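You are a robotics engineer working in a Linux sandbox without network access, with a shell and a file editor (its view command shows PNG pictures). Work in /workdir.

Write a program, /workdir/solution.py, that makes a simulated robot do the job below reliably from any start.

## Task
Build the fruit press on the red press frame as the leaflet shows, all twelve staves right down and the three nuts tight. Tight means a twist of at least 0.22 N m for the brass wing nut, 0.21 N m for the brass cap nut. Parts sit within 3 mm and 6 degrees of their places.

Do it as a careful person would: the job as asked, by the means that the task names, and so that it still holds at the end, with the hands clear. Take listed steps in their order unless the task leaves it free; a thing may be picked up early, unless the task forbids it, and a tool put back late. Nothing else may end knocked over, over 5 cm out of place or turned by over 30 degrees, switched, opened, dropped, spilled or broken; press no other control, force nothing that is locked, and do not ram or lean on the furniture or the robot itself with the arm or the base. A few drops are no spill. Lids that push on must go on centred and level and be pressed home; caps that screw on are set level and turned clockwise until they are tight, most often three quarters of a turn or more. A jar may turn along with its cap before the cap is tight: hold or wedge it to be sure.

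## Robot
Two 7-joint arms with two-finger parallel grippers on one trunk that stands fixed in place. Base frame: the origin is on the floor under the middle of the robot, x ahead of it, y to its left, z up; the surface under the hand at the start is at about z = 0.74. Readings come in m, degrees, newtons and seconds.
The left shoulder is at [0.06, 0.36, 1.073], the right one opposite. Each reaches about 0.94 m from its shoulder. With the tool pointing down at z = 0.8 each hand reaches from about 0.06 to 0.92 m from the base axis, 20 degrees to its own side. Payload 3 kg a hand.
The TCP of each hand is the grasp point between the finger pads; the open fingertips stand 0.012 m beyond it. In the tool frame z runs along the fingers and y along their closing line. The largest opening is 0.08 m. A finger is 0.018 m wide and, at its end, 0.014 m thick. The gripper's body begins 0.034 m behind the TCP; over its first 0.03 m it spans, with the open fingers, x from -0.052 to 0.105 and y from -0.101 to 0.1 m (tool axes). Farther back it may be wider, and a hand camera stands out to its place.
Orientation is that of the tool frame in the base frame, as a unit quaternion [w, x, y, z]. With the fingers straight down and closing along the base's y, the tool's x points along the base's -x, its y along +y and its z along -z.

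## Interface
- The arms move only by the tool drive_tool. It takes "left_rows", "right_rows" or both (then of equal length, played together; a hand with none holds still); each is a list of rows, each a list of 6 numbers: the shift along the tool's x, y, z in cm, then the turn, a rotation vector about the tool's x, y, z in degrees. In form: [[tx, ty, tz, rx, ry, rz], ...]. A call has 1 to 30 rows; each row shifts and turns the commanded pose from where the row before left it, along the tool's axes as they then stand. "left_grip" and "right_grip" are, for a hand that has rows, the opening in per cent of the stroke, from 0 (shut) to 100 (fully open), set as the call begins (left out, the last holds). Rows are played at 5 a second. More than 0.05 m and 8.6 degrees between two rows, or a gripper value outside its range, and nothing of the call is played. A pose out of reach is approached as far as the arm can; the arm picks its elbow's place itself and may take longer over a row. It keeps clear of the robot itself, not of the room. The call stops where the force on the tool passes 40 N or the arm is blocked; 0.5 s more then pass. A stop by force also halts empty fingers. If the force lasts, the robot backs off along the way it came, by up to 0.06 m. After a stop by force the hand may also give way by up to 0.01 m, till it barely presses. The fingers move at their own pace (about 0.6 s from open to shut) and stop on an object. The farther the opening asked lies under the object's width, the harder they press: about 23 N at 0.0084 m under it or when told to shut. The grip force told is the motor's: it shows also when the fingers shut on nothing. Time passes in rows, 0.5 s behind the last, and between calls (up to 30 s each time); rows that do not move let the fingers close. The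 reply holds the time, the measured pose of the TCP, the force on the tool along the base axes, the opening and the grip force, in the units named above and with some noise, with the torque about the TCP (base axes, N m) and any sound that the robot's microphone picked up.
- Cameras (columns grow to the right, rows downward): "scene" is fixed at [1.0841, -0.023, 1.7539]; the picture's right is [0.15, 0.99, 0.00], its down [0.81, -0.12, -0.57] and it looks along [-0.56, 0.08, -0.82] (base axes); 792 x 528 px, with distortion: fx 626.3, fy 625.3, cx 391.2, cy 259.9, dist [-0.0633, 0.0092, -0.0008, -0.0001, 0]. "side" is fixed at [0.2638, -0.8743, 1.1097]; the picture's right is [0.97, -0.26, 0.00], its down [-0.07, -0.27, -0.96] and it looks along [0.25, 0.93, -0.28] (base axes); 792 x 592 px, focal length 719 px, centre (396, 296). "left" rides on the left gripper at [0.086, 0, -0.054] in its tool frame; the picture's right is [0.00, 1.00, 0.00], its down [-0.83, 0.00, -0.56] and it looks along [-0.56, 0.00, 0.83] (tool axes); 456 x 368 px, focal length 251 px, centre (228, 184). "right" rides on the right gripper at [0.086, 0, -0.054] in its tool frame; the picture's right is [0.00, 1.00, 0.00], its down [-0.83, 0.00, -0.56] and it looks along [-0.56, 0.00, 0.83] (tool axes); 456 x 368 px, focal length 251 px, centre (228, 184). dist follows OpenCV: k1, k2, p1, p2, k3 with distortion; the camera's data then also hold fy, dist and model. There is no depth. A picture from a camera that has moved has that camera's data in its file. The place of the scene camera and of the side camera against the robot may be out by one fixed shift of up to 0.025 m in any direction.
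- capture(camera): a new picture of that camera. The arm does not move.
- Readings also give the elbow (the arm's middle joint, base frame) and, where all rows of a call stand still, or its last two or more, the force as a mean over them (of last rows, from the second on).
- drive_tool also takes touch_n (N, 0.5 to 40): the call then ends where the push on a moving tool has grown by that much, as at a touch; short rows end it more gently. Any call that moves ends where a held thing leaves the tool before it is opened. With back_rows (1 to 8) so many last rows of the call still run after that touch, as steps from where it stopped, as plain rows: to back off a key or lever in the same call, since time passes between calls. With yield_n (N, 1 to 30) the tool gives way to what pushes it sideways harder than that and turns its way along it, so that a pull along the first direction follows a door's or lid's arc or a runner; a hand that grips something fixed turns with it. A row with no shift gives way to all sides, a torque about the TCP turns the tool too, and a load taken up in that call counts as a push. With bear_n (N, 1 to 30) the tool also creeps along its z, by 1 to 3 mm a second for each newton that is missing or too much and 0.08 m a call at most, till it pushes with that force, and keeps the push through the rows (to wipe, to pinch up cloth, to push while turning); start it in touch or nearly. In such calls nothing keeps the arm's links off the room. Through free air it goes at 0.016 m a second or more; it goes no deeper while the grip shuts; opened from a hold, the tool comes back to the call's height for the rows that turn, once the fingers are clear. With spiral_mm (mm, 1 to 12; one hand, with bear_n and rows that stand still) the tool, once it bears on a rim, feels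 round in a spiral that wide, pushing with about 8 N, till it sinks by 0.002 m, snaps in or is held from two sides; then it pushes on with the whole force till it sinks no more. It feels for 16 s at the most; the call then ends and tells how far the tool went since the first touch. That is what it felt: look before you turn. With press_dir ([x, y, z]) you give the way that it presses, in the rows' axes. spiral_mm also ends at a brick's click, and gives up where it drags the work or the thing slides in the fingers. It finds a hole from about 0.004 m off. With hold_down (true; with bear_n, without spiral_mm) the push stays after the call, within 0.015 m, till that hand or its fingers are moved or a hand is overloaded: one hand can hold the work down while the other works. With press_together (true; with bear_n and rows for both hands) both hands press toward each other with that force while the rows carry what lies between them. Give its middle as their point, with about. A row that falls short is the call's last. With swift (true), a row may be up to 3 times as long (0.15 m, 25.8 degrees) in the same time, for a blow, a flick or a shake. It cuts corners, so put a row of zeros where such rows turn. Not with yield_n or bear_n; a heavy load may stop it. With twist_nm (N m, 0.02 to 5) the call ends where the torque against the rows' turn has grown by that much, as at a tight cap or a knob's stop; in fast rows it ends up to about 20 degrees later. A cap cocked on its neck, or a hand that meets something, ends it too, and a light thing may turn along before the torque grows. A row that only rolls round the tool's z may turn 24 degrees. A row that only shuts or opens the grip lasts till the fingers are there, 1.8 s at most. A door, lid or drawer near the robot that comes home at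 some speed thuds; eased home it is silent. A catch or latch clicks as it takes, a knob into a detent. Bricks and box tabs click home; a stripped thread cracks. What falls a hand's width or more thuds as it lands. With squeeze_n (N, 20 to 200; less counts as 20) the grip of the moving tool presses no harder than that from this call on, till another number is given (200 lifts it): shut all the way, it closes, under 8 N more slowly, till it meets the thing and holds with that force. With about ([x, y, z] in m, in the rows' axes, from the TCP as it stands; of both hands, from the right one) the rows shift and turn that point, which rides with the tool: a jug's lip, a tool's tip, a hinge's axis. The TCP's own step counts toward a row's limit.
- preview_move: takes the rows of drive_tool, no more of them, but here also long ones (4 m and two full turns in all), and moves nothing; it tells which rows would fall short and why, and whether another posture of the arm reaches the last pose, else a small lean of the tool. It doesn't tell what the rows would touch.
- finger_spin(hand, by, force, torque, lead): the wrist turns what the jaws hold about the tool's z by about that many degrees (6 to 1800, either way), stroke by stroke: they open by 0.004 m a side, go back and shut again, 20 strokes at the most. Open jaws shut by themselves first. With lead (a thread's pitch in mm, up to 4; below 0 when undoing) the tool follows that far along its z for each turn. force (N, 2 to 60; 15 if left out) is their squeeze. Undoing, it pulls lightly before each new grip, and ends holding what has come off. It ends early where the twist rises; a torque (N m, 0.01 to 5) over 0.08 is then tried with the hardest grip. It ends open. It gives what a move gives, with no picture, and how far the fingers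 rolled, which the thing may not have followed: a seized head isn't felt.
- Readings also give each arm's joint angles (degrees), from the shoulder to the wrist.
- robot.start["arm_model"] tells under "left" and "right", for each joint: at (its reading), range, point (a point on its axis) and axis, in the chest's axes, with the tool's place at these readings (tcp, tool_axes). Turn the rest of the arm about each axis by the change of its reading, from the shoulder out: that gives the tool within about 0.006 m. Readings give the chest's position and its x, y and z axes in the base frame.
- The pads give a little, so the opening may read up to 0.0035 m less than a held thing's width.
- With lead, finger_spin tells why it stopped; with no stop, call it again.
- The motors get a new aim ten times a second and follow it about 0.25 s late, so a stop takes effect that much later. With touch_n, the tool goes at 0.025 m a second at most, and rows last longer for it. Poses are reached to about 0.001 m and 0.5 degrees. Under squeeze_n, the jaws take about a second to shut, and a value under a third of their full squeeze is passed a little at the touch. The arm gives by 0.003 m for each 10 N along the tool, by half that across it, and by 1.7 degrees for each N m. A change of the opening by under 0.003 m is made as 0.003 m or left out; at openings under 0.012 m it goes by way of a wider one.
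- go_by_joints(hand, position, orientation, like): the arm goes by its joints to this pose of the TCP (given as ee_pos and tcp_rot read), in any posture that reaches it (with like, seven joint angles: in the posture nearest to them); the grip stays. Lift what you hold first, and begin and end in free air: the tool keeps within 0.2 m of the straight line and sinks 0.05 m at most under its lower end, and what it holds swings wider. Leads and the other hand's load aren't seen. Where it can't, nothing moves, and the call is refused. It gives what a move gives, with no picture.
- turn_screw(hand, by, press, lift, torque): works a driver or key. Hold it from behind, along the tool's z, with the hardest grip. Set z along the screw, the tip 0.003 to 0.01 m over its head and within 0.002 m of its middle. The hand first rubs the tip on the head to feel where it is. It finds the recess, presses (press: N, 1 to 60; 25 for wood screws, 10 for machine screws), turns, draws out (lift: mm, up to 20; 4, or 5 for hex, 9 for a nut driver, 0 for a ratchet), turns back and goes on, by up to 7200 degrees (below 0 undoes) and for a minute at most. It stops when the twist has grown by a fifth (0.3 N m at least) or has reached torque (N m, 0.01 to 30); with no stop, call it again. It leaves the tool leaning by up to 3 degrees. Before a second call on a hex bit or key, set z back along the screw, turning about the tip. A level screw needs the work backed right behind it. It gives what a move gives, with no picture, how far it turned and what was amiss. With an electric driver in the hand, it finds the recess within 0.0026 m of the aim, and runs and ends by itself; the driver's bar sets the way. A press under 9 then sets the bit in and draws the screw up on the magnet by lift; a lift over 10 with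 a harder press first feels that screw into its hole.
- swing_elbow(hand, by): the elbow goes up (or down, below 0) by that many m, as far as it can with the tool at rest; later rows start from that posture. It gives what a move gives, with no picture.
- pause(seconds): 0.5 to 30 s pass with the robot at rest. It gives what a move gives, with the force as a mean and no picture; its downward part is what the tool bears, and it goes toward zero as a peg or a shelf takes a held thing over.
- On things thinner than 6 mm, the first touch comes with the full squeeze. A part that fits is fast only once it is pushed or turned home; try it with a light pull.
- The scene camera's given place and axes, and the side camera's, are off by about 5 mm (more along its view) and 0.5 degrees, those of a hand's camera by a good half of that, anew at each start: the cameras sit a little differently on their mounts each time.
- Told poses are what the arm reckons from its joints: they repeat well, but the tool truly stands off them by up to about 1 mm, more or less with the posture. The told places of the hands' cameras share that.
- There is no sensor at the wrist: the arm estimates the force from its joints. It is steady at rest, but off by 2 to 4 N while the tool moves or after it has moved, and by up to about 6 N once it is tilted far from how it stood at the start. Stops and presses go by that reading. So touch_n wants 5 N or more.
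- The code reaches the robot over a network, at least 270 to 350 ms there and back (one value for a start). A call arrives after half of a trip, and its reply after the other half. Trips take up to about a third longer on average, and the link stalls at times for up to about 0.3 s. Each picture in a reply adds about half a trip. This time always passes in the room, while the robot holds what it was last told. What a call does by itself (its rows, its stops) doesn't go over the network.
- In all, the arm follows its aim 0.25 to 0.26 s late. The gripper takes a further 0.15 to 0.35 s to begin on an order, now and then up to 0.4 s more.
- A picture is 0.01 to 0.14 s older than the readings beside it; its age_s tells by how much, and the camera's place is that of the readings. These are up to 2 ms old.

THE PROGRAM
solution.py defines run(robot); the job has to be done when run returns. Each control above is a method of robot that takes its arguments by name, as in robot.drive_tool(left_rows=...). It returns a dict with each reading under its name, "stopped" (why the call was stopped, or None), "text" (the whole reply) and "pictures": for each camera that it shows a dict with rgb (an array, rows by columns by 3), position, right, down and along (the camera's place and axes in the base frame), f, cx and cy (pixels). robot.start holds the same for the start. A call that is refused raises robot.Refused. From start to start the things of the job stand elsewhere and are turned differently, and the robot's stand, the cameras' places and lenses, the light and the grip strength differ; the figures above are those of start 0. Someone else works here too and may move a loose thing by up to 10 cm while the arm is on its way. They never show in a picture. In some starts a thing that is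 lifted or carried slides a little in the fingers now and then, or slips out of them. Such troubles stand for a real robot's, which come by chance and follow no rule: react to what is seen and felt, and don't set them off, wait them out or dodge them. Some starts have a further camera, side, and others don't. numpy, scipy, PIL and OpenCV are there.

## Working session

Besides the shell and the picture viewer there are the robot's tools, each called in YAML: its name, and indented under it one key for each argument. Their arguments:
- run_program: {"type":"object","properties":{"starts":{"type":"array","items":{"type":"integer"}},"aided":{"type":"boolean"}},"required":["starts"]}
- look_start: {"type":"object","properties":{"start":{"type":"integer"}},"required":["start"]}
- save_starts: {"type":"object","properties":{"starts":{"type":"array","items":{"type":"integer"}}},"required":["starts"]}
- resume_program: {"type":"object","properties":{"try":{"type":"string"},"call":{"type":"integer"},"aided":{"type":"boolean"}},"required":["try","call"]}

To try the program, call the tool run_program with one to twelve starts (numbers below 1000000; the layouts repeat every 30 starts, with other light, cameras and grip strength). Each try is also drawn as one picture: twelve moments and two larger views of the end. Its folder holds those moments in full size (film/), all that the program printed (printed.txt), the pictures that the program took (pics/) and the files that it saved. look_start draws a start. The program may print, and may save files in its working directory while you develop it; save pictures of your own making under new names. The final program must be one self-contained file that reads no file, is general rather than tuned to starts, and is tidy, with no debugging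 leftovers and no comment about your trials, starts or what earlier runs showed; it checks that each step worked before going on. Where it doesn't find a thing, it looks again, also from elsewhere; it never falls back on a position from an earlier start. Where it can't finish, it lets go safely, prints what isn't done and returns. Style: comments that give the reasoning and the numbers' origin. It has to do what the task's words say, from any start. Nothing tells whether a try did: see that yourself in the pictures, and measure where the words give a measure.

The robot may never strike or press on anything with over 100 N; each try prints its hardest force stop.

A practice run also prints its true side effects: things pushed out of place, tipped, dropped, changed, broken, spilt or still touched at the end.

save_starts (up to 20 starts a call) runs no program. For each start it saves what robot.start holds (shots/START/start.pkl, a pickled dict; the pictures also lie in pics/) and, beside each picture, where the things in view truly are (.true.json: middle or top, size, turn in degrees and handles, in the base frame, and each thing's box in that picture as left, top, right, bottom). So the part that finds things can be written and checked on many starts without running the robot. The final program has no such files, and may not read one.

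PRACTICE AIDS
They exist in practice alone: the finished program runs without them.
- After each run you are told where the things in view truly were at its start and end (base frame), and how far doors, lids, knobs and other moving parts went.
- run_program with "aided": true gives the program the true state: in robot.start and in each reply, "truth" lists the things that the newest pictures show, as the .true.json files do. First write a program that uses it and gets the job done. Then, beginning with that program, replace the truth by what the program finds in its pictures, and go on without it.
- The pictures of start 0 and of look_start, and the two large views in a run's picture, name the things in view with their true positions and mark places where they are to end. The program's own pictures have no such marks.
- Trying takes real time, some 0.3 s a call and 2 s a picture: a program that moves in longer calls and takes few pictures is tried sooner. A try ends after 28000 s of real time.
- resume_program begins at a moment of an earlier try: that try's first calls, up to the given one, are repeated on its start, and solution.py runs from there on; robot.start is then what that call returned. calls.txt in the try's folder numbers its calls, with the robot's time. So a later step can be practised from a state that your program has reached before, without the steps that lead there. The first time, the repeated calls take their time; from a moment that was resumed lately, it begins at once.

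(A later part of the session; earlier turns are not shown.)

```bash
cd /workdir && cat src/g_hands.py
```

```text
# --------------------------------------------------------------------------
# Taking a part up, setting it down and fitting it in.
# --------------------------------------------------------------------------

DEAR = 1.0      # a grip of this price comes within 3 mm of something, or near a joint's end


@dataclasses.dataclass
class Plan:
    arm: Arm
    grip: Grip
    goal: np.ndarray
    first: float        # the price of taking the part
    total: float        # and of putting it at its goal as well


class Hands(Bench):
    def __init__(self, robot):
        super().__init__(robot)
        self.missed = []        # the tool's poses in grips that failed

    # ---- planning

    def price(self, arm, pose, gap, things, back=Z):
        """What a pose of the hand costs, come to along back and from high above: 0
        if it is easy, 1 or so near a joint's end or an obstacle, or infinite."""
        skin = apply(pose, np.vstack([arm.skin, finger_skin(round(gap, 3))]))
        if skin[:, 2].min() < self.table - MM or clearance(skin, 0 * skin[:, 0], things, MM) < 0.5 * MM:
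            return np.inf
        joints = arm.natural(pose)
        if joints is None or arm.natural(lifted(pose, 0.1)) is None:
            return np.inf
        points, radii = arm.balls(pose, joints, gap, False)
        room = 0.008
        for far, high in ((0, 0), (0.012, 0), (0.03, 0), *((HOVER, high) for high in np.arange(0, 0.2, 0.04))):
            room = clearance(points + far * back + high * Z, radii, things, room)
            if room < 0.5 * MM:
                return np.inf
        across = ramp(arm.sign * (self.frame.pose[1, 3] - pose[1, 3]), 0.05, 0.35)
        tried = sum(norm(place_of(pose) - place_of(other)) < 0.02 and norm(rotvec_of(inv(pose) @ other)) < 20
                    for other in self.missed)
        return float(ramp(arm.slack(joints), 25, 6) + 0.6 * across + 2 * ramp(room, 0.008, 0.0) ** 2 + 0.6 * tried
                     + (0.2 * abs(joints[6] - arm.limits[6].mean()) + 0.4 * abs(joints[4])) / 180)

    def picks(self, thing, grips, things):
        """Yields (price, arm, grip) for the ways to take a thing, the cheap ones first.
        Dear grips are only worked out when the cheaper ones are used up."""
        waiting = []
        for grip in sorted(grips, key=lambda grip: grip.price):
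            while waiting and waiting[0][0] < grip.price + 0.3:
                yield waiting.pop(0)
            tool = thing.pose @ grip.pose
            for arm in self.arms:
                price = grip.price + self.price(arm, tool, grip.opening, things, grip.back(tool))
                if price < np.inf:
                    waiting.append((price + 0.15 * (arm is not self.active), arm, grip))
            waiting.sort(key=lambda pick: pick[0])
        yield from waiting

    def effort(self, thing, things):
        """The price of taking a thing from among these things, in whatever way."""
        grips = proper_grips(thing) + rough_grips(thing.kind, thing.upright)
        return next(self.picks(thing, grips, things), [np.inf])[0]

    def plan(self, thing, grips, goals):
        """A cheap choice of arm, grip and goal, or None."""
        things, known, best = self.others(thing), {}, None
        for first, arm, grip in self.picks(thing, grips, things):
            if best and (first > best.total or len(known) > 120):
                break
            for goal in goals:
                tool = goal @ grip.pose
                key = arm.side, tuple(np.round(tool, 3).ravel())
                if key not in known:
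                    known[key] = self.price(arm, tool, grip.width + 0.01, things)
                if first + known[key] < (best.total if best else np.inf):
                    best = Plan(arm, grip, goal, first, first + known[key])
        return best

    def free_spots(self, thing):
        """Bare places beyond the racks, two on each side whose arm can reach the
        thing's seat from there. The table's edge is 0.26 m before the frame."""
        spots = []
        for arm in self.arms:
            if arm.natural(hand_pose(place_of(thing.seat) + 0.08 * Z)) is not None:
                places = [apply(self.frame.pose, (x, arm.sign * y, 0))
                          for x in np.arange(-0.17, 0.14, 0.05) for y in (0.33, 0.38, 0.43, 0.48)]
                room = [clearance(np.array([place + 0.02 * Z]), np.zeros(1), self.things, 0.11) for place in places]
                order = sorted(range(len(places)), key=lambda k: 0.2 * abs(places[k][0] - 0.47)
                               + 0.2 * abs(places[k][1] - arm.sign * 0.3) - room[k])
                spots += [places[k] for k in order[:2] if room[k] > 0.05]
        return spots

    def plan_setting_out(self, thing):
        """A plan that puts a small part on a bare place, where it is easily taken
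        again; a lying wing nut is raised on the way if it can be."""
        spots = [flat(*spot, yaw) for spot in self.free_spots(thing) for yaw in range(0, 360, 45)]
        plans = [] if thing.upright else [self.plan(thing, proper_grips(thing), [spot @ NEARLY_STANDING for spot in spots])]
        if not any(plan and plan.first < DEAR for plan in plans):
            goals = [spot @ shift(*-thing.middle[:2], -self.table) @ thing.pose for spot in spots]
            goals = [goal for goal in goals if thing.upright or next(
                self.picks(Thing(thing.kind, goal), proper_grips(thing), self.others(thing)), [np.inf])[0] < 0.6 * DEAR]
            plans.append(self.plan(thing, rough_grips(thing.kind, thing.upright), goals))
        return min(filter(None, plans), key=lambda plan: plan.first, default=None)

    # ---- taking

    def take(self, thing):
        """Gets a part into a hand, held so that it can go to its seat; gives the plan."""
        part = PARTS[thing.kind]
        goals = [thing.seat @ turn(Z * yaw) for yaw in range(0, 360, part.period)]
        for _ in range(8):
            plan = self.plan(thing, part.grips, goals) if thing.upright else None
            if thing.kind in SMALL and not (plan and plan.first < DEAR):
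                detour = self.plan_setting_out(thing)
                if detour and not (plan and plan.first < detour.first + 0.3):
                    self.set_out(thing, detour)
                    continue
            if plan is None:
                raise Trouble(f"no hand can take the {thing.kind} to its seat")
            if self.pick(thing, plan):
                return plan
        raise Trouble(f"the {thing.kind} could not be got ready")

    def pick(self, thing, plan):
        """Looks from close by, then grips and lifts; False if the thing is not where
        the plan had it, so that a new plan is needed."""
        arm, grip = plan.arm, plan.grip
        planned = thing.pose @ grip.pose
        say('pick', thing.kind, arm.side, f'{plan.first:.2f}/{plan.total:.2f} rough {grip.rough} slant {grip.slant} lean {180 - tilt_of(planned):.0f} yaw {yaw_of(planned @ FINGERS_DOWN):.0f} -> {yaw_of(plan.goal @ grip.pose @ FINGERS_DOWN):.0f}')  #DEV
        self.travel(arm, shift(*grip.back(planned) * HOVER) @ planned, grip.opening)
        view = arm.look()
        if view.share(thing, self.others(thing)) > 0.3 and not self.spot(thing, [view], 0.15):
            self.search(thing)
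            return False
        tool = thing.pose @ grip.pose
        moved = inv(planned) @ tool
        if (norm(place_of(moved)) > 0.006 or norm(rotvec_of(moved)) > 8
                or self.price(arm, tool, grip.opening, self.others(thing), grip.back(tool)) > plan.first + DEAR):
            return False
        self.grasp(arm, thing, grip)
        return True

    def grasp(self, arm, thing, grip):
        tool = thing.pose @ grip.pose
        back = grip.back(tool)
        arm.follow(between(arm.pose, shift(*back * 0.03) @ tool, 0.01, 4.0), rest=1)
        arm.follow(between(arm.pose, tool, 0.005), touch_n=TOUCH)
        miss = place_of(inv(arm.pose) @ tool)
        if norm(miss) < 0.002:
            arm.set_grip(0.0)
            say('grasp', miss / MM, 'gap', arm.gap, arm.force, arm.reply[arm.side + '_grasp_force'])  #DEV
            if grip.fits(arm.gap):
                # The shutting fingers have centred the part between them.
                arm.load, arm.hold, arm.held_gap = thing, shift(miss[0], 0, miss[2]) @ inv(grip.pose), arm.gap
                thing.home = thing.pose
                arm.slide(back * (HOVER if grip.slant else 0.03), 0.012, rest=0)
                return
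            arm.set_grip(grip.opening)
        say('missed', miss / MM, arm.force, arm.stopped)  #DEV
        self.missed.append(tool)
        arm.slide(back * HOVER, 0.012)
        raise Trouble(f"the {thing.kind} could not be gripped")

    def check_hold(self, arm, view):
        """Measures how the load sits in the fingers, and tells how far that has
        changed. It can slide along the pads and turn between them, but hardly
        move in other ways."""
        thing, camera, fingers = arm.load, inv(arm.mount), view.blockers([])

        def fitted(hold):
            fit = Fit([(view, thing.shape, lambda x: camera @ nudge(x) @ hold, fingers)],
                      (2.0, 0.7, 1.0, 1.5, 3.0, 2.0), (4, 3, 2, 1.5))
            return fit.match, nudge(fit.x) @ hold

        match, hold = fitted(arm.hold)
        first = match  #DEV
        offsets, tried = lattice(0.012, 0, 0.015, step=0.7 * MM), []
        for pitch in sorted({*range(-30, 31, 3), *range(-9, 10)}):
            turned = turn(Y * pitch) @ hold
            total, count = view.scan(thing.shape, camera @ turned, offsets @ camera[:3, :3].T, fingers)
            tried.append((total.max() / (count + 10), shift(*offsets[total.argmax()]) @ turned))
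        slid = max((fitted(start) for _, start in sorted(tried, key=lambda item: -item[0])[:4]), key=lambda item: item[0])
        if slid[0] > match + 0.05:
            match, hold = slid
        change = hold @ inv(arm.hold)
        say('hold', thing.kind, mmdeg(change), f'match {first:.2f} {match:.2f} gap {arm.gap}')  #DEV
        arm.hold, thing.pose = hold, arm.pose @ hold
        return norm(place_of(change)) + norm(rotvec_of(change)) * MM

    # ---- putting down

    def release(self, arm, clearance_each_side=0.006):
        arm.load = None
        arm.set_grip(arm.gap + 2 * clearance_each_side)
        arm.slide(HOVER * Z, 0.015)

    def set_down(self, arm, goal):
        """Lets the load go at a pose on the table or in a rack."""
        thing, tool = arm.load, goal @ inv(arm.hold)
        self.travel(arm, lifted(tool, 0.035))
        arm.follow(between(arm.pose, lifted(tool, 0.5 * MM), 0.005), touch_n=TOUCH)
        say('set down', mmdeg(inv(tool) @ arm.pose)[:3], arm.force, arm.stopped)  #DEV
        if arm.pose[2, 3] - tool[2, 3] > 0.007:
            raise Trouble(f"something is in the way of the {thing.kind}")
        self.release(arm, 0.009)

    def set_out(self, thing, plan):
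        if self.pick(thing, plan):
            self.set_down(plan.arm, plan.goal)
            thing.pose = plan.goal if plan.grip.rough else plan.goal @ inv(NEARLY_STANDING)
            if not self.spot(thing, [plan.arm.look()], 0.08):
                self.search(thing)

    # ---- fitting in

    def aim(self, view, thing):
        """Where the thing's seat is in the picture that also shows the thing: the
        errors of camera and arm are then the same for both, and drop out."""
        guide = {"cage": self.frame, "head": self.frame, "stave": self.all_of("cage")[0]}.get(thing.kind)
        hiding = self.others(guide)
        if guide is None:
            guide = Thing("stud", lifted(thing.seat, PARTS[thing.kind].entry * MM))
            hiding = [other for other in hiding if other.kind not in ("frame", "head")]
        fit = Fit([(view, guide.shape, lambda x: inv(view.camera) @ at_mm(*x) @ guide.pose, view.blockers(hiding))],
                  (1.5, 1.5, 0.4))
        say('aim', fit.x, fit.doubt, round(fit.match, 2), fit.count)  #DEV
        return at_mm(*fit.x[:2]) if fit.match > 0.4 and fit.count > 15 else np.eye(4)

    def lower(self, arm, goal):
        """Lowers the load till it bears on something; tells how far over goal that is.
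        A stop comes 0.25 s late, so it goes slowly where it may meet something, and it
        aims 10 mm too deep, since the arm gives before it feels the touch."""
        height, entry, rows = (arm.load.pose[2, 3] - goal[2, 3]) / MM, PARTS[arm.load.kind].entry, []
        while height > -10:
            step = 5.0 if 8 < height < entry - 4 else 1.8
            rows.append([*(arm.pose[2, :3] * -step / 10), 0, 0, 0])
            height -= step
        arm.drive(rows + [STILL], touch_n=TOUCH)
        say('lowered', mmdeg(inv(goal) @ arm.load.pose), arm.force, arm.stopped)  #DEV
        return arm.load.pose[2, 3] - goal[2, 3]

    def fit_in(self, arm, goal, proud=0.0):
        """Brings the load over goal and lowers it till it stands proud of that by
        no more than given. Gives the goal as the arm has found it."""
        thing = arm.load
        entry = PARTS[thing.kind].entry * MM
        # From 25 mm over the entry the camera sees in under the load. A stave waits
        # 15 mm further out, where its foot shows against the tray, not against wood.
        aside = 0.015 * unit((place_of(goal) - place_of(self.frame.pose))[:2]) if thing.kind == "stave" else (0, 0)
        for tries in range(5):
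            self.travel(arm, shift(*aside, entry + 0.025) @ goal @ inv(arm.hold))
            view = arm.look()
            if self.check_hold(arm, view) > 0.008:
                continue
            found = self.aim(view, thing) @ goal
            tool = found @ inv(arm.hold)
            arm.follow(between(arm.pose, lifted(tool, entry + 0.02), 0.008, 2.0)
                       + between(lifted(tool, entry + 0.02), lifted(tool, entry + 0.005), 0.008))
            short = self.lower(arm, lifted(found, proud))
            if short > 0.0025 and tries:
                arm.drive([STILL] * 3, bear_n=8, spiral_mm=3)
                say('spiral', mmdeg(inv(found) @ thing.pose), arm.stopped)  #DEV
                short = self.lower(arm, lifted(found, proud))
            # It may seem too deep if it has been pushed up between the fingers.
            if -0.008 < short < 0.0025:
                return found
            arm.slide((found[2, 3] + entry + 0.025 - thing.pose[2, 3]) * Z, 0.008)
        raise Trouble(f"the {thing.kind} does not go into its place")

    def let_go(self):
        """After trouble: a loose load goes back where it came from, or failing that
        straight down, and the hand rises clear."""
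        arm = self.active
        if arm is None:
            return
        if arm.load and arm.load.state == "loose":
            thing = arm.load
            try:
                self.set_down(arm, thing.home)
                thing.pose = thing.home
            except Trouble:
                if arm.load:
                    arm.slide((self.table - thing.pose[2, 3]) * Z, 0.005, touch_n=TOUCH)
        self.release(arm)
```

```bash
cd /workdir && cat src/e_bench.py src/f_grips.py
```

```text
# --------------------------------------------------------------------------
# The bench: what stands where, and how a hand gets about among it.
# --------------------------------------------------------------------------

TABLE = 0.74
# A part that is really there rates 0.55 to 0.85, and mere clutter under 0.4.
RATING_FOUND = 0.48
# Large parts first: once known, they can't be taken for small ones.
LOOSE_PARTS = ("head", "cage", "handle", "cap nut", "wing nut", "wing nut", "collar", "collar")


class Bench:
    def __init__(self, robot):
        self.robot = robot
        self.arms = [Arm(robot, "left"), Arm(robot, "right")]
        self.things = [Thing("pedestal", shift(0.06, arm.sign * 0.36, 1.073), "fixed") for arm in self.arms]
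        self.frame = None
        self.table = TABLE
        self.active = None

    def others(self, *left_out):
        return [thing for thing in self.things if thing not in left_out]

    def all_of(self, kind, state=None):
        return [thing for thing in self.things if thing.kind == kind and state in (None, thing.state)]

    def arm_at(self, place):
        """The arm on whose side a place lies."""
        return self.arms[int(place[1] < 0)]

    # ---- getting about

    def route(self, arm, goal, gap):
        """Poses up, across and down to goal, or None. The way across is the lowest
        one that stays 15 mm off everything, which covers the arm's lag. A long
        way also clears the tallest loose part, wherever that may stand by now."""
        target = arm.natural(goal)
        if target is None:
            return None
        things, step = self.others(arm.load), 0.03 if arm.load else 0.042
        lowest = min(arm.pose[2, 3], goal[2, 3])
        if norm((place_of(goal) - place_of(arm.pose))[:2]) > 0.12:
            hanging = arm.pose[2, 3] - arm.balls(arm.pose, arm.joints, gap)[0][:, 2].min()
            lowest = max(lowest, self.table + SPINDLE_TOP * MM + 0.015 + hanging)
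        for height in lowest + np.arange(0.0, 0.4, 0.02):
            up, over = (lifted(pose, max(0.0, height - pose[2, 3])) for pose in (arm.pose, goal))
            start = joints = arm.solve(up, arm.joints, 12)
            for pose in between(up, over, 0.1, 20.0):
                joints = None if joints is None else arm.solve(pose, joints, 8)
            if joints is None:
                continue
            # Of the ways round, take the one that the wrist's last joint has room for.
            turns, joints = round(arm.roll_sign * (target[6] - joints[6]) / 360), start
            for pose in between(up, over, 0.02, 8.0, turns):
                joints = arm.solve(pose, joints)
                if joints is None or clearance(*arm.balls(pose, joints, gap), things, 0.015) < 0.015:
                    break
            else:
                # A row at rest at each corner keeps the lagging arm from cutting it.
                rise = between(arm.pose, up, step) + [up] if height > arm.pose[2, 3] + MM else []
                sink = [over] + between(over, goal, 0.025) if height > goal[2, 3] + MM else []
                return rise + between(up, over, step, 8.0, turns) + sink
        return None

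    def travel(self, arm, goal, opening=None):
        """Takes a hand through free air to goal; the other one makes room first."""
        if self.active is not arm:
            self.park(self.arms[arm is self.arms[0]])
            self.active = arm
        self.fly(arm, goal, opening)

    def fly(self, arm, goal, opening=None):
        poses = self.route(arm, goal, max(arm.gap, opening or 0.0))
        if poses is None:
            raise Trouble(f"the {arm.side} hand has no free way")
        if not arm.follow(poses, opening):
            raise Trouble(f"the {arm.side} hand was stopped on its way: {arm.stopped}")
        miss = inv(goal) @ arm.pose
        if norm(place_of(miss)) > 0.008 or norm(rotvec_of(miss)) > 3.0:
            raise Trouble(f"the {arm.side} hand fell short of its goal")

    def park(self, arm):
        rest = hand_pose((0.42, arm.sign * 0.58, self.table + 0.41))
        if norm(place_of(rest) - place_of(arm.pose)) > 0.02:
            self.fly(arm, rest)

    # ---- looking

    def look_at(self, arm, target, distance, yaw, pitch):
        """A picture with target in its middle, or None if the hand can't get there.
        The yaw counts from the arm's own side."""
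        pose = hand_pose((0, 0, 0), arm.sign * yaw, pitch)
        pose = shift(*(target - apply(pose @ arm.mount, Z * distance))) @ pose
        joints = arm.natural(pose)
        if (joints is None or clearance(*arm.balls(pose, joints, STROKE), self.things) < 0.02
                or self.route(arm, pose, STROKE) is None):
            return None
        self.travel(arm, pose, STROKE)
        return arm.look()

    def look_round(self, arm):
        """Pictures of the arm's own side of the table, then of the frame from round
        about: seen from several sides, it shows how the camera sits on the hand."""
        views = [self.look_at(arm, apply(self.frame.pose, (x, arm.sign * y, 0.02)), *stance)
                 for x, y, *stance in ((0, 0.4, 0.45, 0, -25), (-0.05, 0, 0.42, 0, -25),
                                       (0, 0, 0.42, -45, 0), (0, 0, 0.42, -100, -5))]
        return [view for view in views if view]

    def survey(self):
        """Finds the frame, calibrates both hand cameras on it and finds all parts."""
        self.things, self.frame, views = self.all_of("pedestal"), None, []
        for arm in self.arms:
            views += [self.first_look(arm), *self.look_round(arm)]
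        self.calibrate(views)
        middle = place_of(self.frame.pose)
        for leaflet in find("leaflet", views, self.things, middle + 0.3 * X, 0.25, 1):
            if leaflet.rating > RATING_FOUND:
                self.things.append(Thing("leaflet", leaflet.pose, "fixed"))
        missing = []
        for kind in LOOSE_PARTS:
            found = find(kind, views, self.things, middle, 0.75, 1 if kind in ("head", "cage") else 3)
            say('survey', kind, [(np.round((thing.middle - middle)[:2] / MM), round(float(thing.rating), 2)) for thing in found], found and found[0].upright)  #DEV
            if found and found[0].rating > RATING_FOUND:
                self.things.append(found[0])
            else:
                missing.append(Thing(kind, self.frame.pose))
        for thing in missing:
            self.search(thing)
            self.things.append(thing)

    def first_look(self, arm):
        for y in (0.1, -0.1, 0.3):
            view = self.look_at(arm, np.array([0.5, arm.sign * y, TABLE]), 0.52, 0, -25)
            if view is None or calibrate_on_pads(view) < 0.55:
                continue
            if self.frame is None:
                found = find("frame", [view], self.things, np.array([0.55, 0, TABLE]), 0.45, 1)
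                if not found or found[0].edges < 0.55:
                    continue
                self.frame = Thing("frame", found[0].pose, "fixed")
                self.things.append(self.frame)
                self.add_racks()
            return view
        raise Trouble("the press frame was not found")

    def add_racks(self):
        for side in (1, -1):
            rack = Thing("rack", self.frame.pose @ at_mm(RACK_X, side * RACK_Y), "fixed")
            self.things.append(rack)
            self.things += [Thing("stave", rack.pose @ at_mm((k - 2.5) * RACK_PITCH, 0, RACK_FLOOR))
                            for k in range(6)]

    def calibrate(self, views):
        """One fit of both mounts and of the frame with its racks. Each picture may
        also be off by itself, as the told poses are."""
        rig = [thing for thing in self.things if thing.kind in ("frame", "rack", "stave")]
        for reaches in ((5, 3), (3, 2, 1.5)):
            mounts, frame = [arm.mount for arm in self.arms], self.frame.pose

            def mount(x, view):
                k = self.arms.index(view.arm)
                return mounts[k] @ nudge(x[6 * k:6 * k + 6])

            def move(x):
                return frame @ nudge([*x[12:15], 0, 0, x[15]]) @ inv(frame)

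            def seen(x, k, thing):
                camera = at_mm(*x[16 + 3 * k:19 + 3 * k]) @ views[k].tool @ mount(x, views[k])
                return inv(camera) @ move(x) @ thing.pose

            sights = [(view, thing.shape, functools.partial(seen, k=k, thing=thing), view.blockers(self.others(thing)))
                      for k, view in enumerate(views) for thing in rig if thing.kind != "stave"]
            sights += [(view, pad_shape(view.gap), lambda x, view=view: inv(mount(x, view)), [])
                       for view in {view.arm: view for view in views[::-1]}.values()]
            fit = Fit(sights, [2, 2, 2, 0.5, 0.5, 0.5] * 2 + [5, 5, 3, 1] + [0.4] * 3 * len(views), reaches)
            for view in {view.arm: view for view in views}.values():
                view.arm.mount = mount(fit.x, view)
            for thing in rig:
                thing.pose = move(fit.x) @ thing.pose
        self.table = self.frame.pose[2, 3]
        say('calibrated', place_of(self.frame.pose) / MM, round(yaw_of(self.frame.pose), 2), round(fit.match, 2), len(views))  #DEV
        if fit.match < 0.55:
            raise Trouble("the cameras could not be calibrated on the frame")

    def spot(self, thing, views, reach):
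        """Updates a loose thing's pose if the pictures show it within reach of
        where it was; tells whether they do."""
        others = self.others(thing)
        seen = [recognise(thing, views, others)] if thing.pose[2, 3] < self.table + 0.02 else []
        # A poor match may be only a part of the thing, or a nut that lies otherwise.
        if not seen or seen[0].rating < 0.6 or thing.kind == "wing nut":
            seen += find(thing.kind, views, others, np.array([*thing.middle[:2], self.table]), reach, 2)
        best = max(seen, key=lambda candidate: candidate.rating, default=None)
        say('spot', thing.kind, [round(float(candidate.rating), 2) for candidate in seen], best and mmdeg(inv(thing.pose) @ best.pose))  #DEV
        if best is None or best.rating < RATING_FOUND:
            return False
        thing.pose = best.pose
        return True

    def search(self, thing):
        """Looks for a thing that is not where it was: round that place first, then
        all over the table, and low enough to see in under the tray."""
        places = [np.array([*thing.middle[:2], self.table])]
        places += [apply(self.frame.pose, (x, y, 0)) for y in (0.08, 0.42, -0.08, -0.42) for x in (-0.14, 0.14)]
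        for place in places:
            arm = self.arm_at(place)
            views = [self.look_at(arm, place, *stance) for stance in ((0.36, 0, -25), (0.4, -50, 5), (0.36, -110, -15))]
            views = [view for view in views if view]
            if views and self.spot(thing, views, 0.15 + norm(place - thing.middle)):
                return
        raise Trouble(f"the {thing.kind} was not found")

    def review(self):
        """Checks where all loose things are, as someone may have moved one."""
        views = [view for arm in self.arms for view in self.look_round(arm)]
        for thing in self.things:
            if thing.state == "loose" and views:
                self.spot(thing, views, 0.3)


# --------------------------------------------------------------------------
# Where each part belongs, and the ways to hold it.
# --------------------------------------------------------------------------

HOVER = 0.05    # from this far back, the hand's camera has a grip's place in its middle


@dataclasses.dataclass
class Grip:
    """A way to hold a part: the tool's pose in the part's frame, the part's
    width there, the opening to come with, and a price (0 for the best way)."""
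    pose: np.ndarray
    width: float
    opening: float
    price: float = 0.0
    slant: bool = False     # the hand comes in along its fingers, not from above
    rough: bool = False     # the part may turn as the fingers shut

    def back(self, tool):
        return -tool[:3, 2] if self.slant else Z

    def fits(self, gap):
        """The pads give by up to 3.5 mm."""
        return gap > 1.5 * MM if self.rough else -4 * MM < gap - self.width < 2 * MM


def grips_from_above(x, z, yaws, width, opening, about=0.0, price=0.0):
    """Grips at (x, 0, z) mm of a part, turned by about round its z. At yaw 0 the
    fingers close along y."""
    return [Grip(turn(Z * about) @ hand_pose((x * MM, 0, z * MM), yaw), width * MM, opening * MM, price)
            for yaw in yaws]


@dataclasses.dataclass
class Part:
    """A kind of part: its seats on the frame, the turn after which it sits the same,
    how far (mm) over its seat it first meets something, and its grips when upright."""
    seats: list
    period: int
    entry: float
    grips: list


def on_posts(z):
    return [at_mm(0, side * POST_Y, z) for side in (1, -1)]


HEAD_SEAT = POST_SHOULDER - BAR_FOOT
PARTS = {
    # Held across the double wall of the top hoop, at one of the slots.
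    "cage": Part([at_mm(z=TRAY_FLOOR) @ turn(Z * 90)], 180, PIN_TOP - TRAY_FLOOR,
                 [grip for k in range(12)
                  for grip in grips_from_above(SLOT_RADIUS, CAGE_TOP - 8, (90, -90), 15, 36, 15 + 30 * k)]),
    "stave": Part([turn(Z * (15 + 30 * k)) @ at_mm(SLOT_RADIUS, 0, TRAY_FLOOR) for k in range(12)], 180, CAGE_TOP,
                  grips_from_above(0, STAVE_LENGTH - 9, (90, -90), 10, 26)),
    # By the spindle's square, best closing along the bar: the camera then sees both holes.
    "head": Part([at_mm(z=HEAD_SEAT) @ turn(Z * 90)], 180, POST_TOP - POST_SHOULDER,
                 grips_from_above(0, SQUARE_FOOT + FINGERTIP, (90, -90), 10, 34)
                 + grips_from_above(0, SQUARE_FOOT + FINGERTIP, (0, 180), 10, 34, price=1.0)),
    # The small parts are held with the fingertips just over whatever they rest on.
    "collar": Part(on_posts(HEAD_SEAT + BAR_TOP), 15, POST_TOP - HEAD_SEAT - BAR_TOP,
                   grips_from_above(0, FINGERTIP + 1, range(0, 360, 15), 24, 36)),
    "wing nut": Part(on_posts(HEAD_SEAT + BAR_TOP + COLLAR_TOP), 30, POST_TOP - HEAD_SEAT - BAR_TOP - COLLAR_TOP,
                     grips_from_above(0, FINGERTIP + 2, (0, 180), 17, 30)),
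    # Across the hub's corners, between the arms.
    "handle": Part([at_mm(z=HEAD_SEAT + SQUARE_FOOT)], 90, SPINDLE_TOP - SQUARE_FOOT,
                   grips_from_above(0, FINGERTIP + 1, (45, 135, 225, 315), 39.6, 56)),
    "cap nut": Part([at_mm(z=HEAD_SEAT + SQUARE_FOOT + HANDLE_TOP)], 36, SPINDLE_TOP - SQUARE_FOOT - HANDLE_TOP,
                    grips_from_above(0, CAP_TOP - 3, range(0, 360, 36), 27.5, 42)),
}
SMALL = ("collar", "wing nut", "cap nut")


def finger_drop(lean):
    """How far (mm) the fingers' lowest corner is under the TCP."""
    return FINGERTIP * np.cos(np.radians(lean)) + 9 * abs(np.sin(np.radians(lean)))


def grip_on_wing_tips(lean, camera):
    """For a wing nut on its side, whose y is up. The hand leans toward the nut's
    top, with its camera on that side (1) or on the other one (-1). The fingers'
    lowest corner all but touches the table, and the tips come as far inside both
    of its edges as that allows."""
    cos, sin = np.cos(np.radians(lean)), np.sin(np.radians(lean))
    along, under = -(cos * Y + sin * Z), cos * Z - sin * Y
    inside = (HUB_RADIUS - 0.3) / (cos + sin)
    place = WING_TIP_Z * Z - (FINGERTIP - inside) * along - (9 - inside) * under
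    return Grip(from_axes(camera * under, np.cross(along, camera * under), along, place * MM), 0.0412, 0.054)


# At the table the hand can lean 20 degrees toward its camera and 48 away from it.
# Swung from one to the other, it raises a lying wing nut by 68 degrees. Let go on
# its foot's rim, the nut drops the last 22 by itself: it would tip back from 42.
RAISING_GRIPS = [grip_on_wing_tips(20, 1), grip_on_wing_tips(48, -1)]
NEARLY_STANDING = at_mm(z=HUB_RADIUS * np.sin(np.radians(22))) @ turn(X * 22)


def proper_grips(thing):
    """The grips that get a part further toward its seat."""
    if thing.upright:
        return PARTS[thing.kind].grips
    return RAISING_GRIPS if thing.kind == "wing nut" else []


@functools.cache
def rough_grips(kind, upright):
    """Every other way, aslant or by the pads' corners, to get a small part out of
    a tight place: those where the pads meet its widest spot squarely."""
    if kind not in SMALL:
        return []
    rest = next(pose for pose, _ in LOOKS[kind].rests if (tilt_of(pose) < 20) == upright)
    outline, grips = apply(rest, SHAPES[kind].points) / MM, []
    for yaw, lean, rise, ahead in itertools.product(range(0, 360, 10), (0, -10, 10, -20, 20, 34, 48), (1, 5, 12),
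                                                    (0, -4, 4, -8, 8, -12, 12, -17, 17)):
        tool = turn(Z * yaw) @ hand_pose((ahead * MM, 0, (finger_drop(lean) + rise) * MM), 0, -lean)
        x, y, z = apply(inv(tool), outline * MM).T / MM
        depth = np.minimum(8.7 - np.abs(x), np.minimum(11.0 - z, z + 5.5))      # inside the pads' outline
        near = depth > -3
        if not near.any():
            continue
        ends = [near & (y > y[near].max() - 0.25), near & (y < y[near].min() + 0.25)]
        margin, width = min(depth[end].max() for end in ends), np.ptp(y[near])
        skew = max(max(values[a].min() - values[b].max() for a, b in (ends, ends[::-1])) for values in (x, z))
        if margin > 1.2 and skew < 0.25 * width and width > 3:
            pose = inv(rest) @ tool @ at_mm(y=(y.min() + y.max()) / 2)
            price = float(0.3 + 0.8 * ramp(margin, 4, 1) + abs(lean) / 200 + ramp(skew, 0, 0.5 * width))
            grips += [Grip(pose, width * MM, (np.ptp(y) + 6) * MM, price + 0.1 * slant, slant, True)
                      for slant in ((False, True) if lean > 10 else (False,))]
    return grips
```

```bash
cd /workdir && cat src/b_models.py; cat dev/harness.py
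```

```text
# --------------------------------------------------------------------------
# The parts. Sizes (mm) are measured on the parts themselves; each part's
# frame has its origin in the middle of its foot and z up, as it is built in.
# --------------------------------------------------------------------------

POST_Y, POST_SHOULDER, POST_TOP = 125.0, 184.0, 217.0
TRAY_FLOOR, PIN_X, PIN_TOP = 45.0, 86.0, 59.0
RACK_Y, RACK_X, RACK_PITCH, RACK_FLOOR, RACK_TOP = 215.0, -25.0, 46.0, 4.0, 23.7
CAGE_TOP, SLOT_RADIUS = 88.0, 66.0
STAVE_LENGTH = 120.0
BAR_FOOT, BAR_TOP, SQUARE_FOOT, SQUARE_TOP, SPINDLE_TOP = 42.0, 57.5, 122.0, 131.0, 143.5
COLLAR_TOP, HANDLE_TOP, CAP_TOP = 8.0, 12.0, 24.0
HUB_RADIUS, WING_TIP_X, WING_TIP_Z = 8.5, 20.8, 15.1
FINGERTIP = 12.3    # beyond the TCP


def frame_shape():
    shape = Shape(5.0)
    shape.solid(polygon(103.0, 24), 36.0, TRAY_FLOOR)
    shape.circle(104.0, 55.8)
    shape.circle(100.6, 55.8)
    shape.circle(100.6, TRAY_FLOOR)
    for k in range(24):
        shape.box((100.8, 103.0), both(13.4), (36.0, 55.8), turn(Z * 15 * k), "")
    shape.box((-135.5, -100.0), both(18.7), (39.0, 53.5), edges="")     # spout
    shape.box(both(25.0), both(146.5), (0.0, 8.5), edges="top")
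    shape.box((-72.0, 112.0), both(20.0), (0.0, 8.5), edges="")
    for side in (-1, 1):
        post, pin = at_mm(y=side * POST_Y), at_mm(x=side * PIN_X)
        shape.rod(7.85, 8.5, POST_SHOULDER - 2, post, "top side")
        shape.rod(3.6, POST_SHOULDER - 2, POST_TOP - 0.5, post, "")
        shape.circle(3.0, POST_TOP, post)
        shape.rod(4.0, TRAY_FLOOR, PIN_TOP - 2.6, pin, "side")
        shape.circle(2.0, PIN_TOP, pin)
    return shape


def rack_shape():
    shape = Shape(6.0)
    shape.box(both(132.0), both(25.0), (0.0, RACK_TOP), edges="top side")
    return shape


def stave_shape():
    """x is across its thickness. Both ends are chamfered by 1.8 mm. Only they show
    how it has slid along its length, so their edges get the more points."""
    shape = Shape(6.0)
    shape.box(both(5.0), both(13.0), (3.0, STAVE_LENGTH - 3.0), edges="side")
    shape.step = 1.2
    for z in (3.0, STAVE_LENGTH - 3.0):
        shape.loop(rectangle(both(5.0), both(13.0)), z)
    shape.box(both(3.2), both(11.2), (0.0, STAVE_LENGTH), edges="top foot")
    return shape


def cage_shape():
    """Two twelve-sided double hoops on six straps, with the two lugs along y."""
    shape = Shape(5.0)
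    spread = np.tan(np.radians(15))

    def wall(inner, outer):
        return [(inner, -inner * spread), (outer, -outer * spread),
                (outer, outer * spread), (inner, inner * spread)]

    for k, (low, high) in itertools.product(range(12), ((0.0, 14.2), (70.1, CAGE_TOP))):
        side = turn(Z * (15 + 30 * k))
        shape.solid(wall(72.0, 73.5), low, high, side)
        shape.solid(wall(58.5, 60.0), low, high, side)
        shape.solid([(62.0, -2.4), (74.5, -5.4), (74.5, 5.4), (62.0, 2.4)], low, high - 2,
                    turn(Z * 30 * k))
        for radius, z in itertools.product((58.5, 73.5), (low, high)):
            half = radius * spread - 2.0
            shape.line((radius, -half, z), (radius, half, z), side)
    for k in range(6):
        shape.box((74.7, 77.3), both(3.9), (0.0, 84.0), turn(Z * 60 * k), "side")
    for angle in (90, -90):
        shape.box((74.0, 96.9), both(10.8), (0.0, 4.0), turn(Z * angle), "top")
        shape.circle(4.5, 4.0, turn(Z * angle) @ at_mm(x=PIN_X))
    return shape


def head_shape():
    """The bar (along x) with its spindle and pressing plate."""
    shape = Shape(4.0)
    shape.box(both(140.0), both(14.0), (BAR_FOOT, BAR_TOP))
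    for side in (-1, 1):
        shape.circle(4.5, BAR_TOP, at_mm(x=side * POST_Y))
    shape.rod(55.0, 0.0, 12.6, edges="top foot")
    shape.rod(12.0, 12.6, BAR_FOOT, edges="")
    shape.rod(13.0, BAR_TOP, 65.3, edges="top side")
    shape.rod(7.0, 65.3, SQUARE_FOOT, edges="side")
    shape.step = 2.0
    shape.box(both(5.0), both(5.0), (SQUARE_FOOT, SQUARE_TOP), edges="top side")
    shape.rod(3.6, SQUARE_TOP, SPINDLE_TOP - 0.5, edges="")
    shape.circle(3.0, SPINDLE_TOP)
    return shape


def collar_shape():
    shape = Shape(1.5)
    shape.rod(12.0, 0.0, COLLAR_TOP)
    shape.circle(4.0, COLLAR_TOP)
    return shape


def wing_nut_shape():
    """The wings stand out along x."""
    shape = Shape(1.5)
    shape.rod(HUB_RADIUS, 0.0, 13.1)
    shape.circle(4.1, 13.1)
    shape.circle(4.1, 0.0)
    wing = np.array([(8.0, 3.5), (15.2, 6.4), (WING_TIP_X, WING_TIP_Z), (18.8, 23.6),
                     (13.0, 22.7), (8.0, 14.7)])
    for angle in (0, 180):
        shape.prism(wing, -2.0, 2.0, turn(Z * angle) @ turn(X * 90), "top foot")
    return shape


def handle_shape():
    shape = Shape(2.5)
    shape.box(both(14.0), both(14.0), (0.0, HANDLE_TOP), edges="top side")
    shape.loop(rectangle(both(5.5), both(5.5)), HANDLE_TOP)
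    for k in range(4):
        arm = turn(Z * 90 * k)
        shape.rod(6.2, 14.0, 56.0, arm @ at_mm(z=6.0) @ turn(Y * 90), "side")
        shape.box((56.0, 60.0), both(3.0), (3.0, 9.0), arm, "")
    return shape


def cap_nut_shape():
    """A ten-sided knob, with corners on x, over a round foot."""
    shape = Shape(1.5)
    shape.prism(polygon(13.9, 10), 15.5, CAP_TOP - 0.3, edges="top")
    shape.rod(11.0, 0.0, 11.0, edges="side foot")
    shape.rod(12.0, 11.0, 15.5, edges="")
    return shape


def stud_shape():
    """The end of any of the three threaded studs, from its tip."""
    shape = Shape(1.0)
    shape.circle(3.0, 0.0)
    shape.rod(3.6, -16.0, -1.5, edges="side")
    return shape


def leaflet_shape():
    """The board: its foot edge lies along y, and it leans back toward x."""
    shape = Shape(8.0)
    shape.box((0.0, 3.0), both(210.0), (0.0, 305.0), turn(Y * 30), "")
    corners = [(0, -210, 0), (0, 210, 0), (0, 210, 305), (0, -210, 305)]
    for a, b in zip(corners, corners[1:] + corners[:1]):
        shape.line(a, b, turn(Y * 30))
    shape.box((0.0, 160.0), both(210.0), (0.0, 3.0), edges="")
    return shape


def pedestal_shape():
    """An arm's foot, from its shoulder."""
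    shape = Shape(8.0)
    shape.rod(95.0, -340.0, 70.0, edges="")
    return shape


def pad_shape(gap):
    """The edges of the black pads that a hand's camera sees, in the tool's
    frame. Their places are known, so they tell where that camera sits."""
    shape = Shape(1.0)
    for side in (-1, 1):
        at = at_mm(y=side * gap / MM / 2)
        shape.line((8.7, side * 2, -5.45), (8.7, side * 8, -5.45), at)
        shape.line((-8.7, side * 2, -5.55), (-8.7, side * 7, -5.55), at)
        shape.line((8.7, side * 9.47, -4.5), (8.7, side * 9.47, 7.5), at)
        shape.line((8.8, side * 14.4, -4.5), (8.8, side * 14.3, 7.5), at)
        shape.line((7.5, side * 1.5, 10.55), (7.5, side * 8, 10.55), at)
    return shape


@functools.lru_cache(maxsize=32)
def finger_shape(gap):
    """What both fingers hide, in the tool's frame, with a little to spare."""
    shape = Shape(1.0)
    for angle in (0, 180):
        at = turn(Z * angle) @ at_mm(y=gap / MM / 2)
        shape.box(both(9.5), (-1.6, 15.2), (-6.2, FINGERTIP), at, "")
        shank = [(8.0, -5.0), (8.0, -45.0), (28.0, -45.0), (28.0, -30.0), (15.5, -5.0)]
        shape.solid(shank, -11.5, 11.5, at @ turn(Z * 90) @ turn(X * 90))
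    return shape


def box_skin(x, y, z, step=8.0):
    """Points (m) over the faces of a box (mm)."""
    axes = [np.linspace(low, high, int(np.ceil((high - low) / step)) + 1) for low, high in (x, y, z)]
    grid = np.stack(np.meshgrid(*axes, indexing="ij"), axis=-1)
    outer = np.ones(grid.shape[:3], bool)
    outer[1:-1, 1:-1, 1:-1] = False
    return grid[outer] * MM


def hand_skin(side):
    """The hand behind the fingers: its slim body, the lump opposite the camera,
    the camera on its stalk, and the round last link, whose button block stands
    out aslant toward the arm's own side (1 left, -1 right)."""
    link = [np.column_stack([polygon(45 * MM, 30), np.full(30, z * MM)]) for z in range(-160, -99, 10)]
    block = apply(turn(Z * (180 - 45 * side)), box_skin((40, 89), both(25), (-152, -106)))
    return np.vstack([
        box_skin(both(20), both(101), (-44, -34)), box_skin(both(24), both(102), (-80, -46)),
        box_skin(both(28), both(102), (-130, -84), 10), box_skin((-52, -24), both(20), (-96, -45)),
        box_skin((68, 106), both(18), (-74, -35)), box_skin((30, 68), both(8), (-100, -66)), block, *link])


@functools.lru_cache(maxsize=32)
def finger_skin(gap):
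    half = gap / MM / 2
    one = np.vstack([box_skin(both(9), (half, half + 14.4), (-6, FINGERTIP), 5),
                     box_skin(both(10.5), (half + 8, half + 20), (-18, -6), 6),
                     box_skin(both(10.5), (half + 8, half + 27), (-34, -18), 8)])
    return np.vstack([one, one * (1, -1, 1)])


@functools.cache
def shape_skin(shape):
    """Points over a part, to keep it clear of the others while it is carried."""
    points = np.vstack([shape.corners(), shape.points])
    _, first = np.unique(np.round(points / (6 * MM)), axis=0, return_index=True)
    return points[first]


SHAPES = {"frame": frame_shape(), "rack": rack_shape(), "leaflet": leaflet_shape(),
          "cage": cage_shape(), "stave": stave_shape(), "head": head_shape(),
          "collar": collar_shape(), "wing nut": wing_nut_shape(), "handle": handle_shape(),
          "cap nut": cap_nut_shape(), "stud": stud_shape(), "pedestal": pedestal_shape()}


class Thing:
    """Something on the table. Its state is "fixed", or for a part "loose", then
    "started" (a nut on its thread) and "built in"."""

    def __init__(self, kind, pose, state="loose"):
        self.kind, self.pose, self.state = kind, pose, state
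        self.shape = SHAPES[kind]
        self.seat = None        # where a part belongs
        self.home = pose        # where it was last taken from
        self.rating = 0.0       # how well it matched when it was seen

    @property
    def middle(self):
        return apply(self.pose, np.mean(self.shape.bounds(), axis=0))

    @property
    def upright(self):
        return tilt_of(self.pose) < 20.0


def clearance(points, radii, things, enough=0.03):
    """The least distance from these balls to the things, up to enough. Taken to
    the solids' face planes, it errs on the safe side near corners."""
    least = enough
    for thing in things:
        corners = apply(thing.pose, thing.shape.corners())
        near = points[:, 2] - radii < corners[:, 2].max() + least
        if near.any():
            near[near] = np.maximum(corners.min(axis=0) - points[near],
                                    points[near] - corners.max(axis=0)).max(axis=1) - radii[near] < least
        if near.any():
            normals, offsets, starts = thing.shape.planes()
            gaps = np.maximum.reduceat(normals @ apply(inv(thing.pose), points[near]).T - offsets[:, None], starts)
            least = min(least, float((gaps.min(axis=0) - radii[near]).min()))
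    return least


# ---------------- dev harness ----------------
import pickle, os, time as _time
np.set_printoptions(precision=2, suppress=True, linewidth=200)
RESUME=None
class Proxy:
    def __init__(s, robot, start, n=0): s.r=robot; s.start=start; s.Refused=robot.Refused; s.n=n; s.t=0; s.shop=None; s.log=open('log.txt','w')
    def __getattr__(s, name):
        f=getattr(s.r,name)
        def g(**k):
            s.n+=1; r=f(**k); s.t=r.get('time',s.t)
            kk={a:(len(b) if a.endswith('rows') else b) for a,b in k.items()}
            side='left' if 'left_rows' in k or 'left' in(k.get('hand'),k.get('camera')) else 'right'
            print(s.n,s.t,name,kk,r.get(side+'_ee_pos'),'gap',r.get(side+'_finger_gap'),'F',r.get(side+'_force'),'T',r.get(side+'_ft_torque'),r.get('stopped'),'|',[l for l in r['text'].split('\n') if not l.startswith(('left','right','chest','time','stopped','taken'))],file=s.log,flush=True)
            if name=='capture' and s.shop:
                a=s.shop.arms[side=='right']
                pickle.dump(dict(side=side,tool=a.pose,gap=a.gap,mount=a.mount,hold=a.hold,load=s.shop.things.index(a.load) if a.load else None,things=[(t.kind,t.pose,t.state) for t in s.shop.things],pic=r['pictures'][side]),open(f'view{s.n:04d}.pkl','wb'))
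            return r
        return g
SAY=open('say.txt','w')
def say(*a): print(f'[{PX.n} {PX.t:.0f}s]',*[x[x.find(':')+2:][17:50] if isinstance(x,str) and x.startswith('stopped') else ' '.join(str(np.round(x,1)).split()) if isinstance(x,np.ndarray) else x for x in a],flush=True,file=SAY)
def mmdeg(T): return np.r_[place_of(T)/MM,rotvec_of(T)]
def save(shop):
    idx=lambda t: None if t is None else shop.things.index(t)
    pickle.dump(dict(start={k:v for k,v in PX.start.items() if k!='pictures'},things=[{k:v for k,v in t.__dict__.items() if k!='shape'} for t in shop.things],frame=idx(shop.frame),table=shop.table,active=shop.active and shop.active.side,
        arms=[(a.mount,a.hold,idx(a.load),{k:v for k,v in a.reply.items() if k!='pictures'}) for a in shop.arms]),open(f'state{PX.n:04d}.pkl','wb'))
def begin(robot, cls, resume=None):
    global PX
    resume=resume or (RESUME if robot.start['time']>1 else None)
    if resume:
        class cls(cls):
            def attempt(s,f,*a):
                if f.__name__=='survey' or (a and getattr(a[0],'state','')=='built in') or (f.__name__=='clear_away' and not s.all_of(a[0][-1],'loose')): return
                return super().attempt(f,*a)
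            def give_seats(s): pass
    if not resume:
        PX=Proxy(robot,robot.start); shop=PX.shop=cls(PX); return shop
    d=pickle.load(open(f'/workdir/runs/{resume[0]}/state{resume[1]:04d}.pkl','rb'))
    PX=Proxy(robot,d['start'],resume[1]); shop=PX.shop=cls(PX); shop.things=[]
    for t in d['things']:
        o=Thing(t['kind'],t['pose']); o.__dict__.update(t); shop.things.append(o)
    shop.frame=shop.things[d['frame']]; shop.table=d['table']; shop.active=shop.arms[d['active']=='right']
    for a,(m,h,l,r) in zip(shop.arms,d['arms']):
        a.mount,a.hold,a.load=m,h,None if l is None else shop.things[l]; a.read(r)
    return shop
def steps(s,*fs):
    import traceback
    try:
        for f in fs: f();save(s);say('done',f.__name__)
    except Exception:
        say(traceback.format_exc());save(s);print('FAILED',traceback.format_exc().splitlines()[-1])
```

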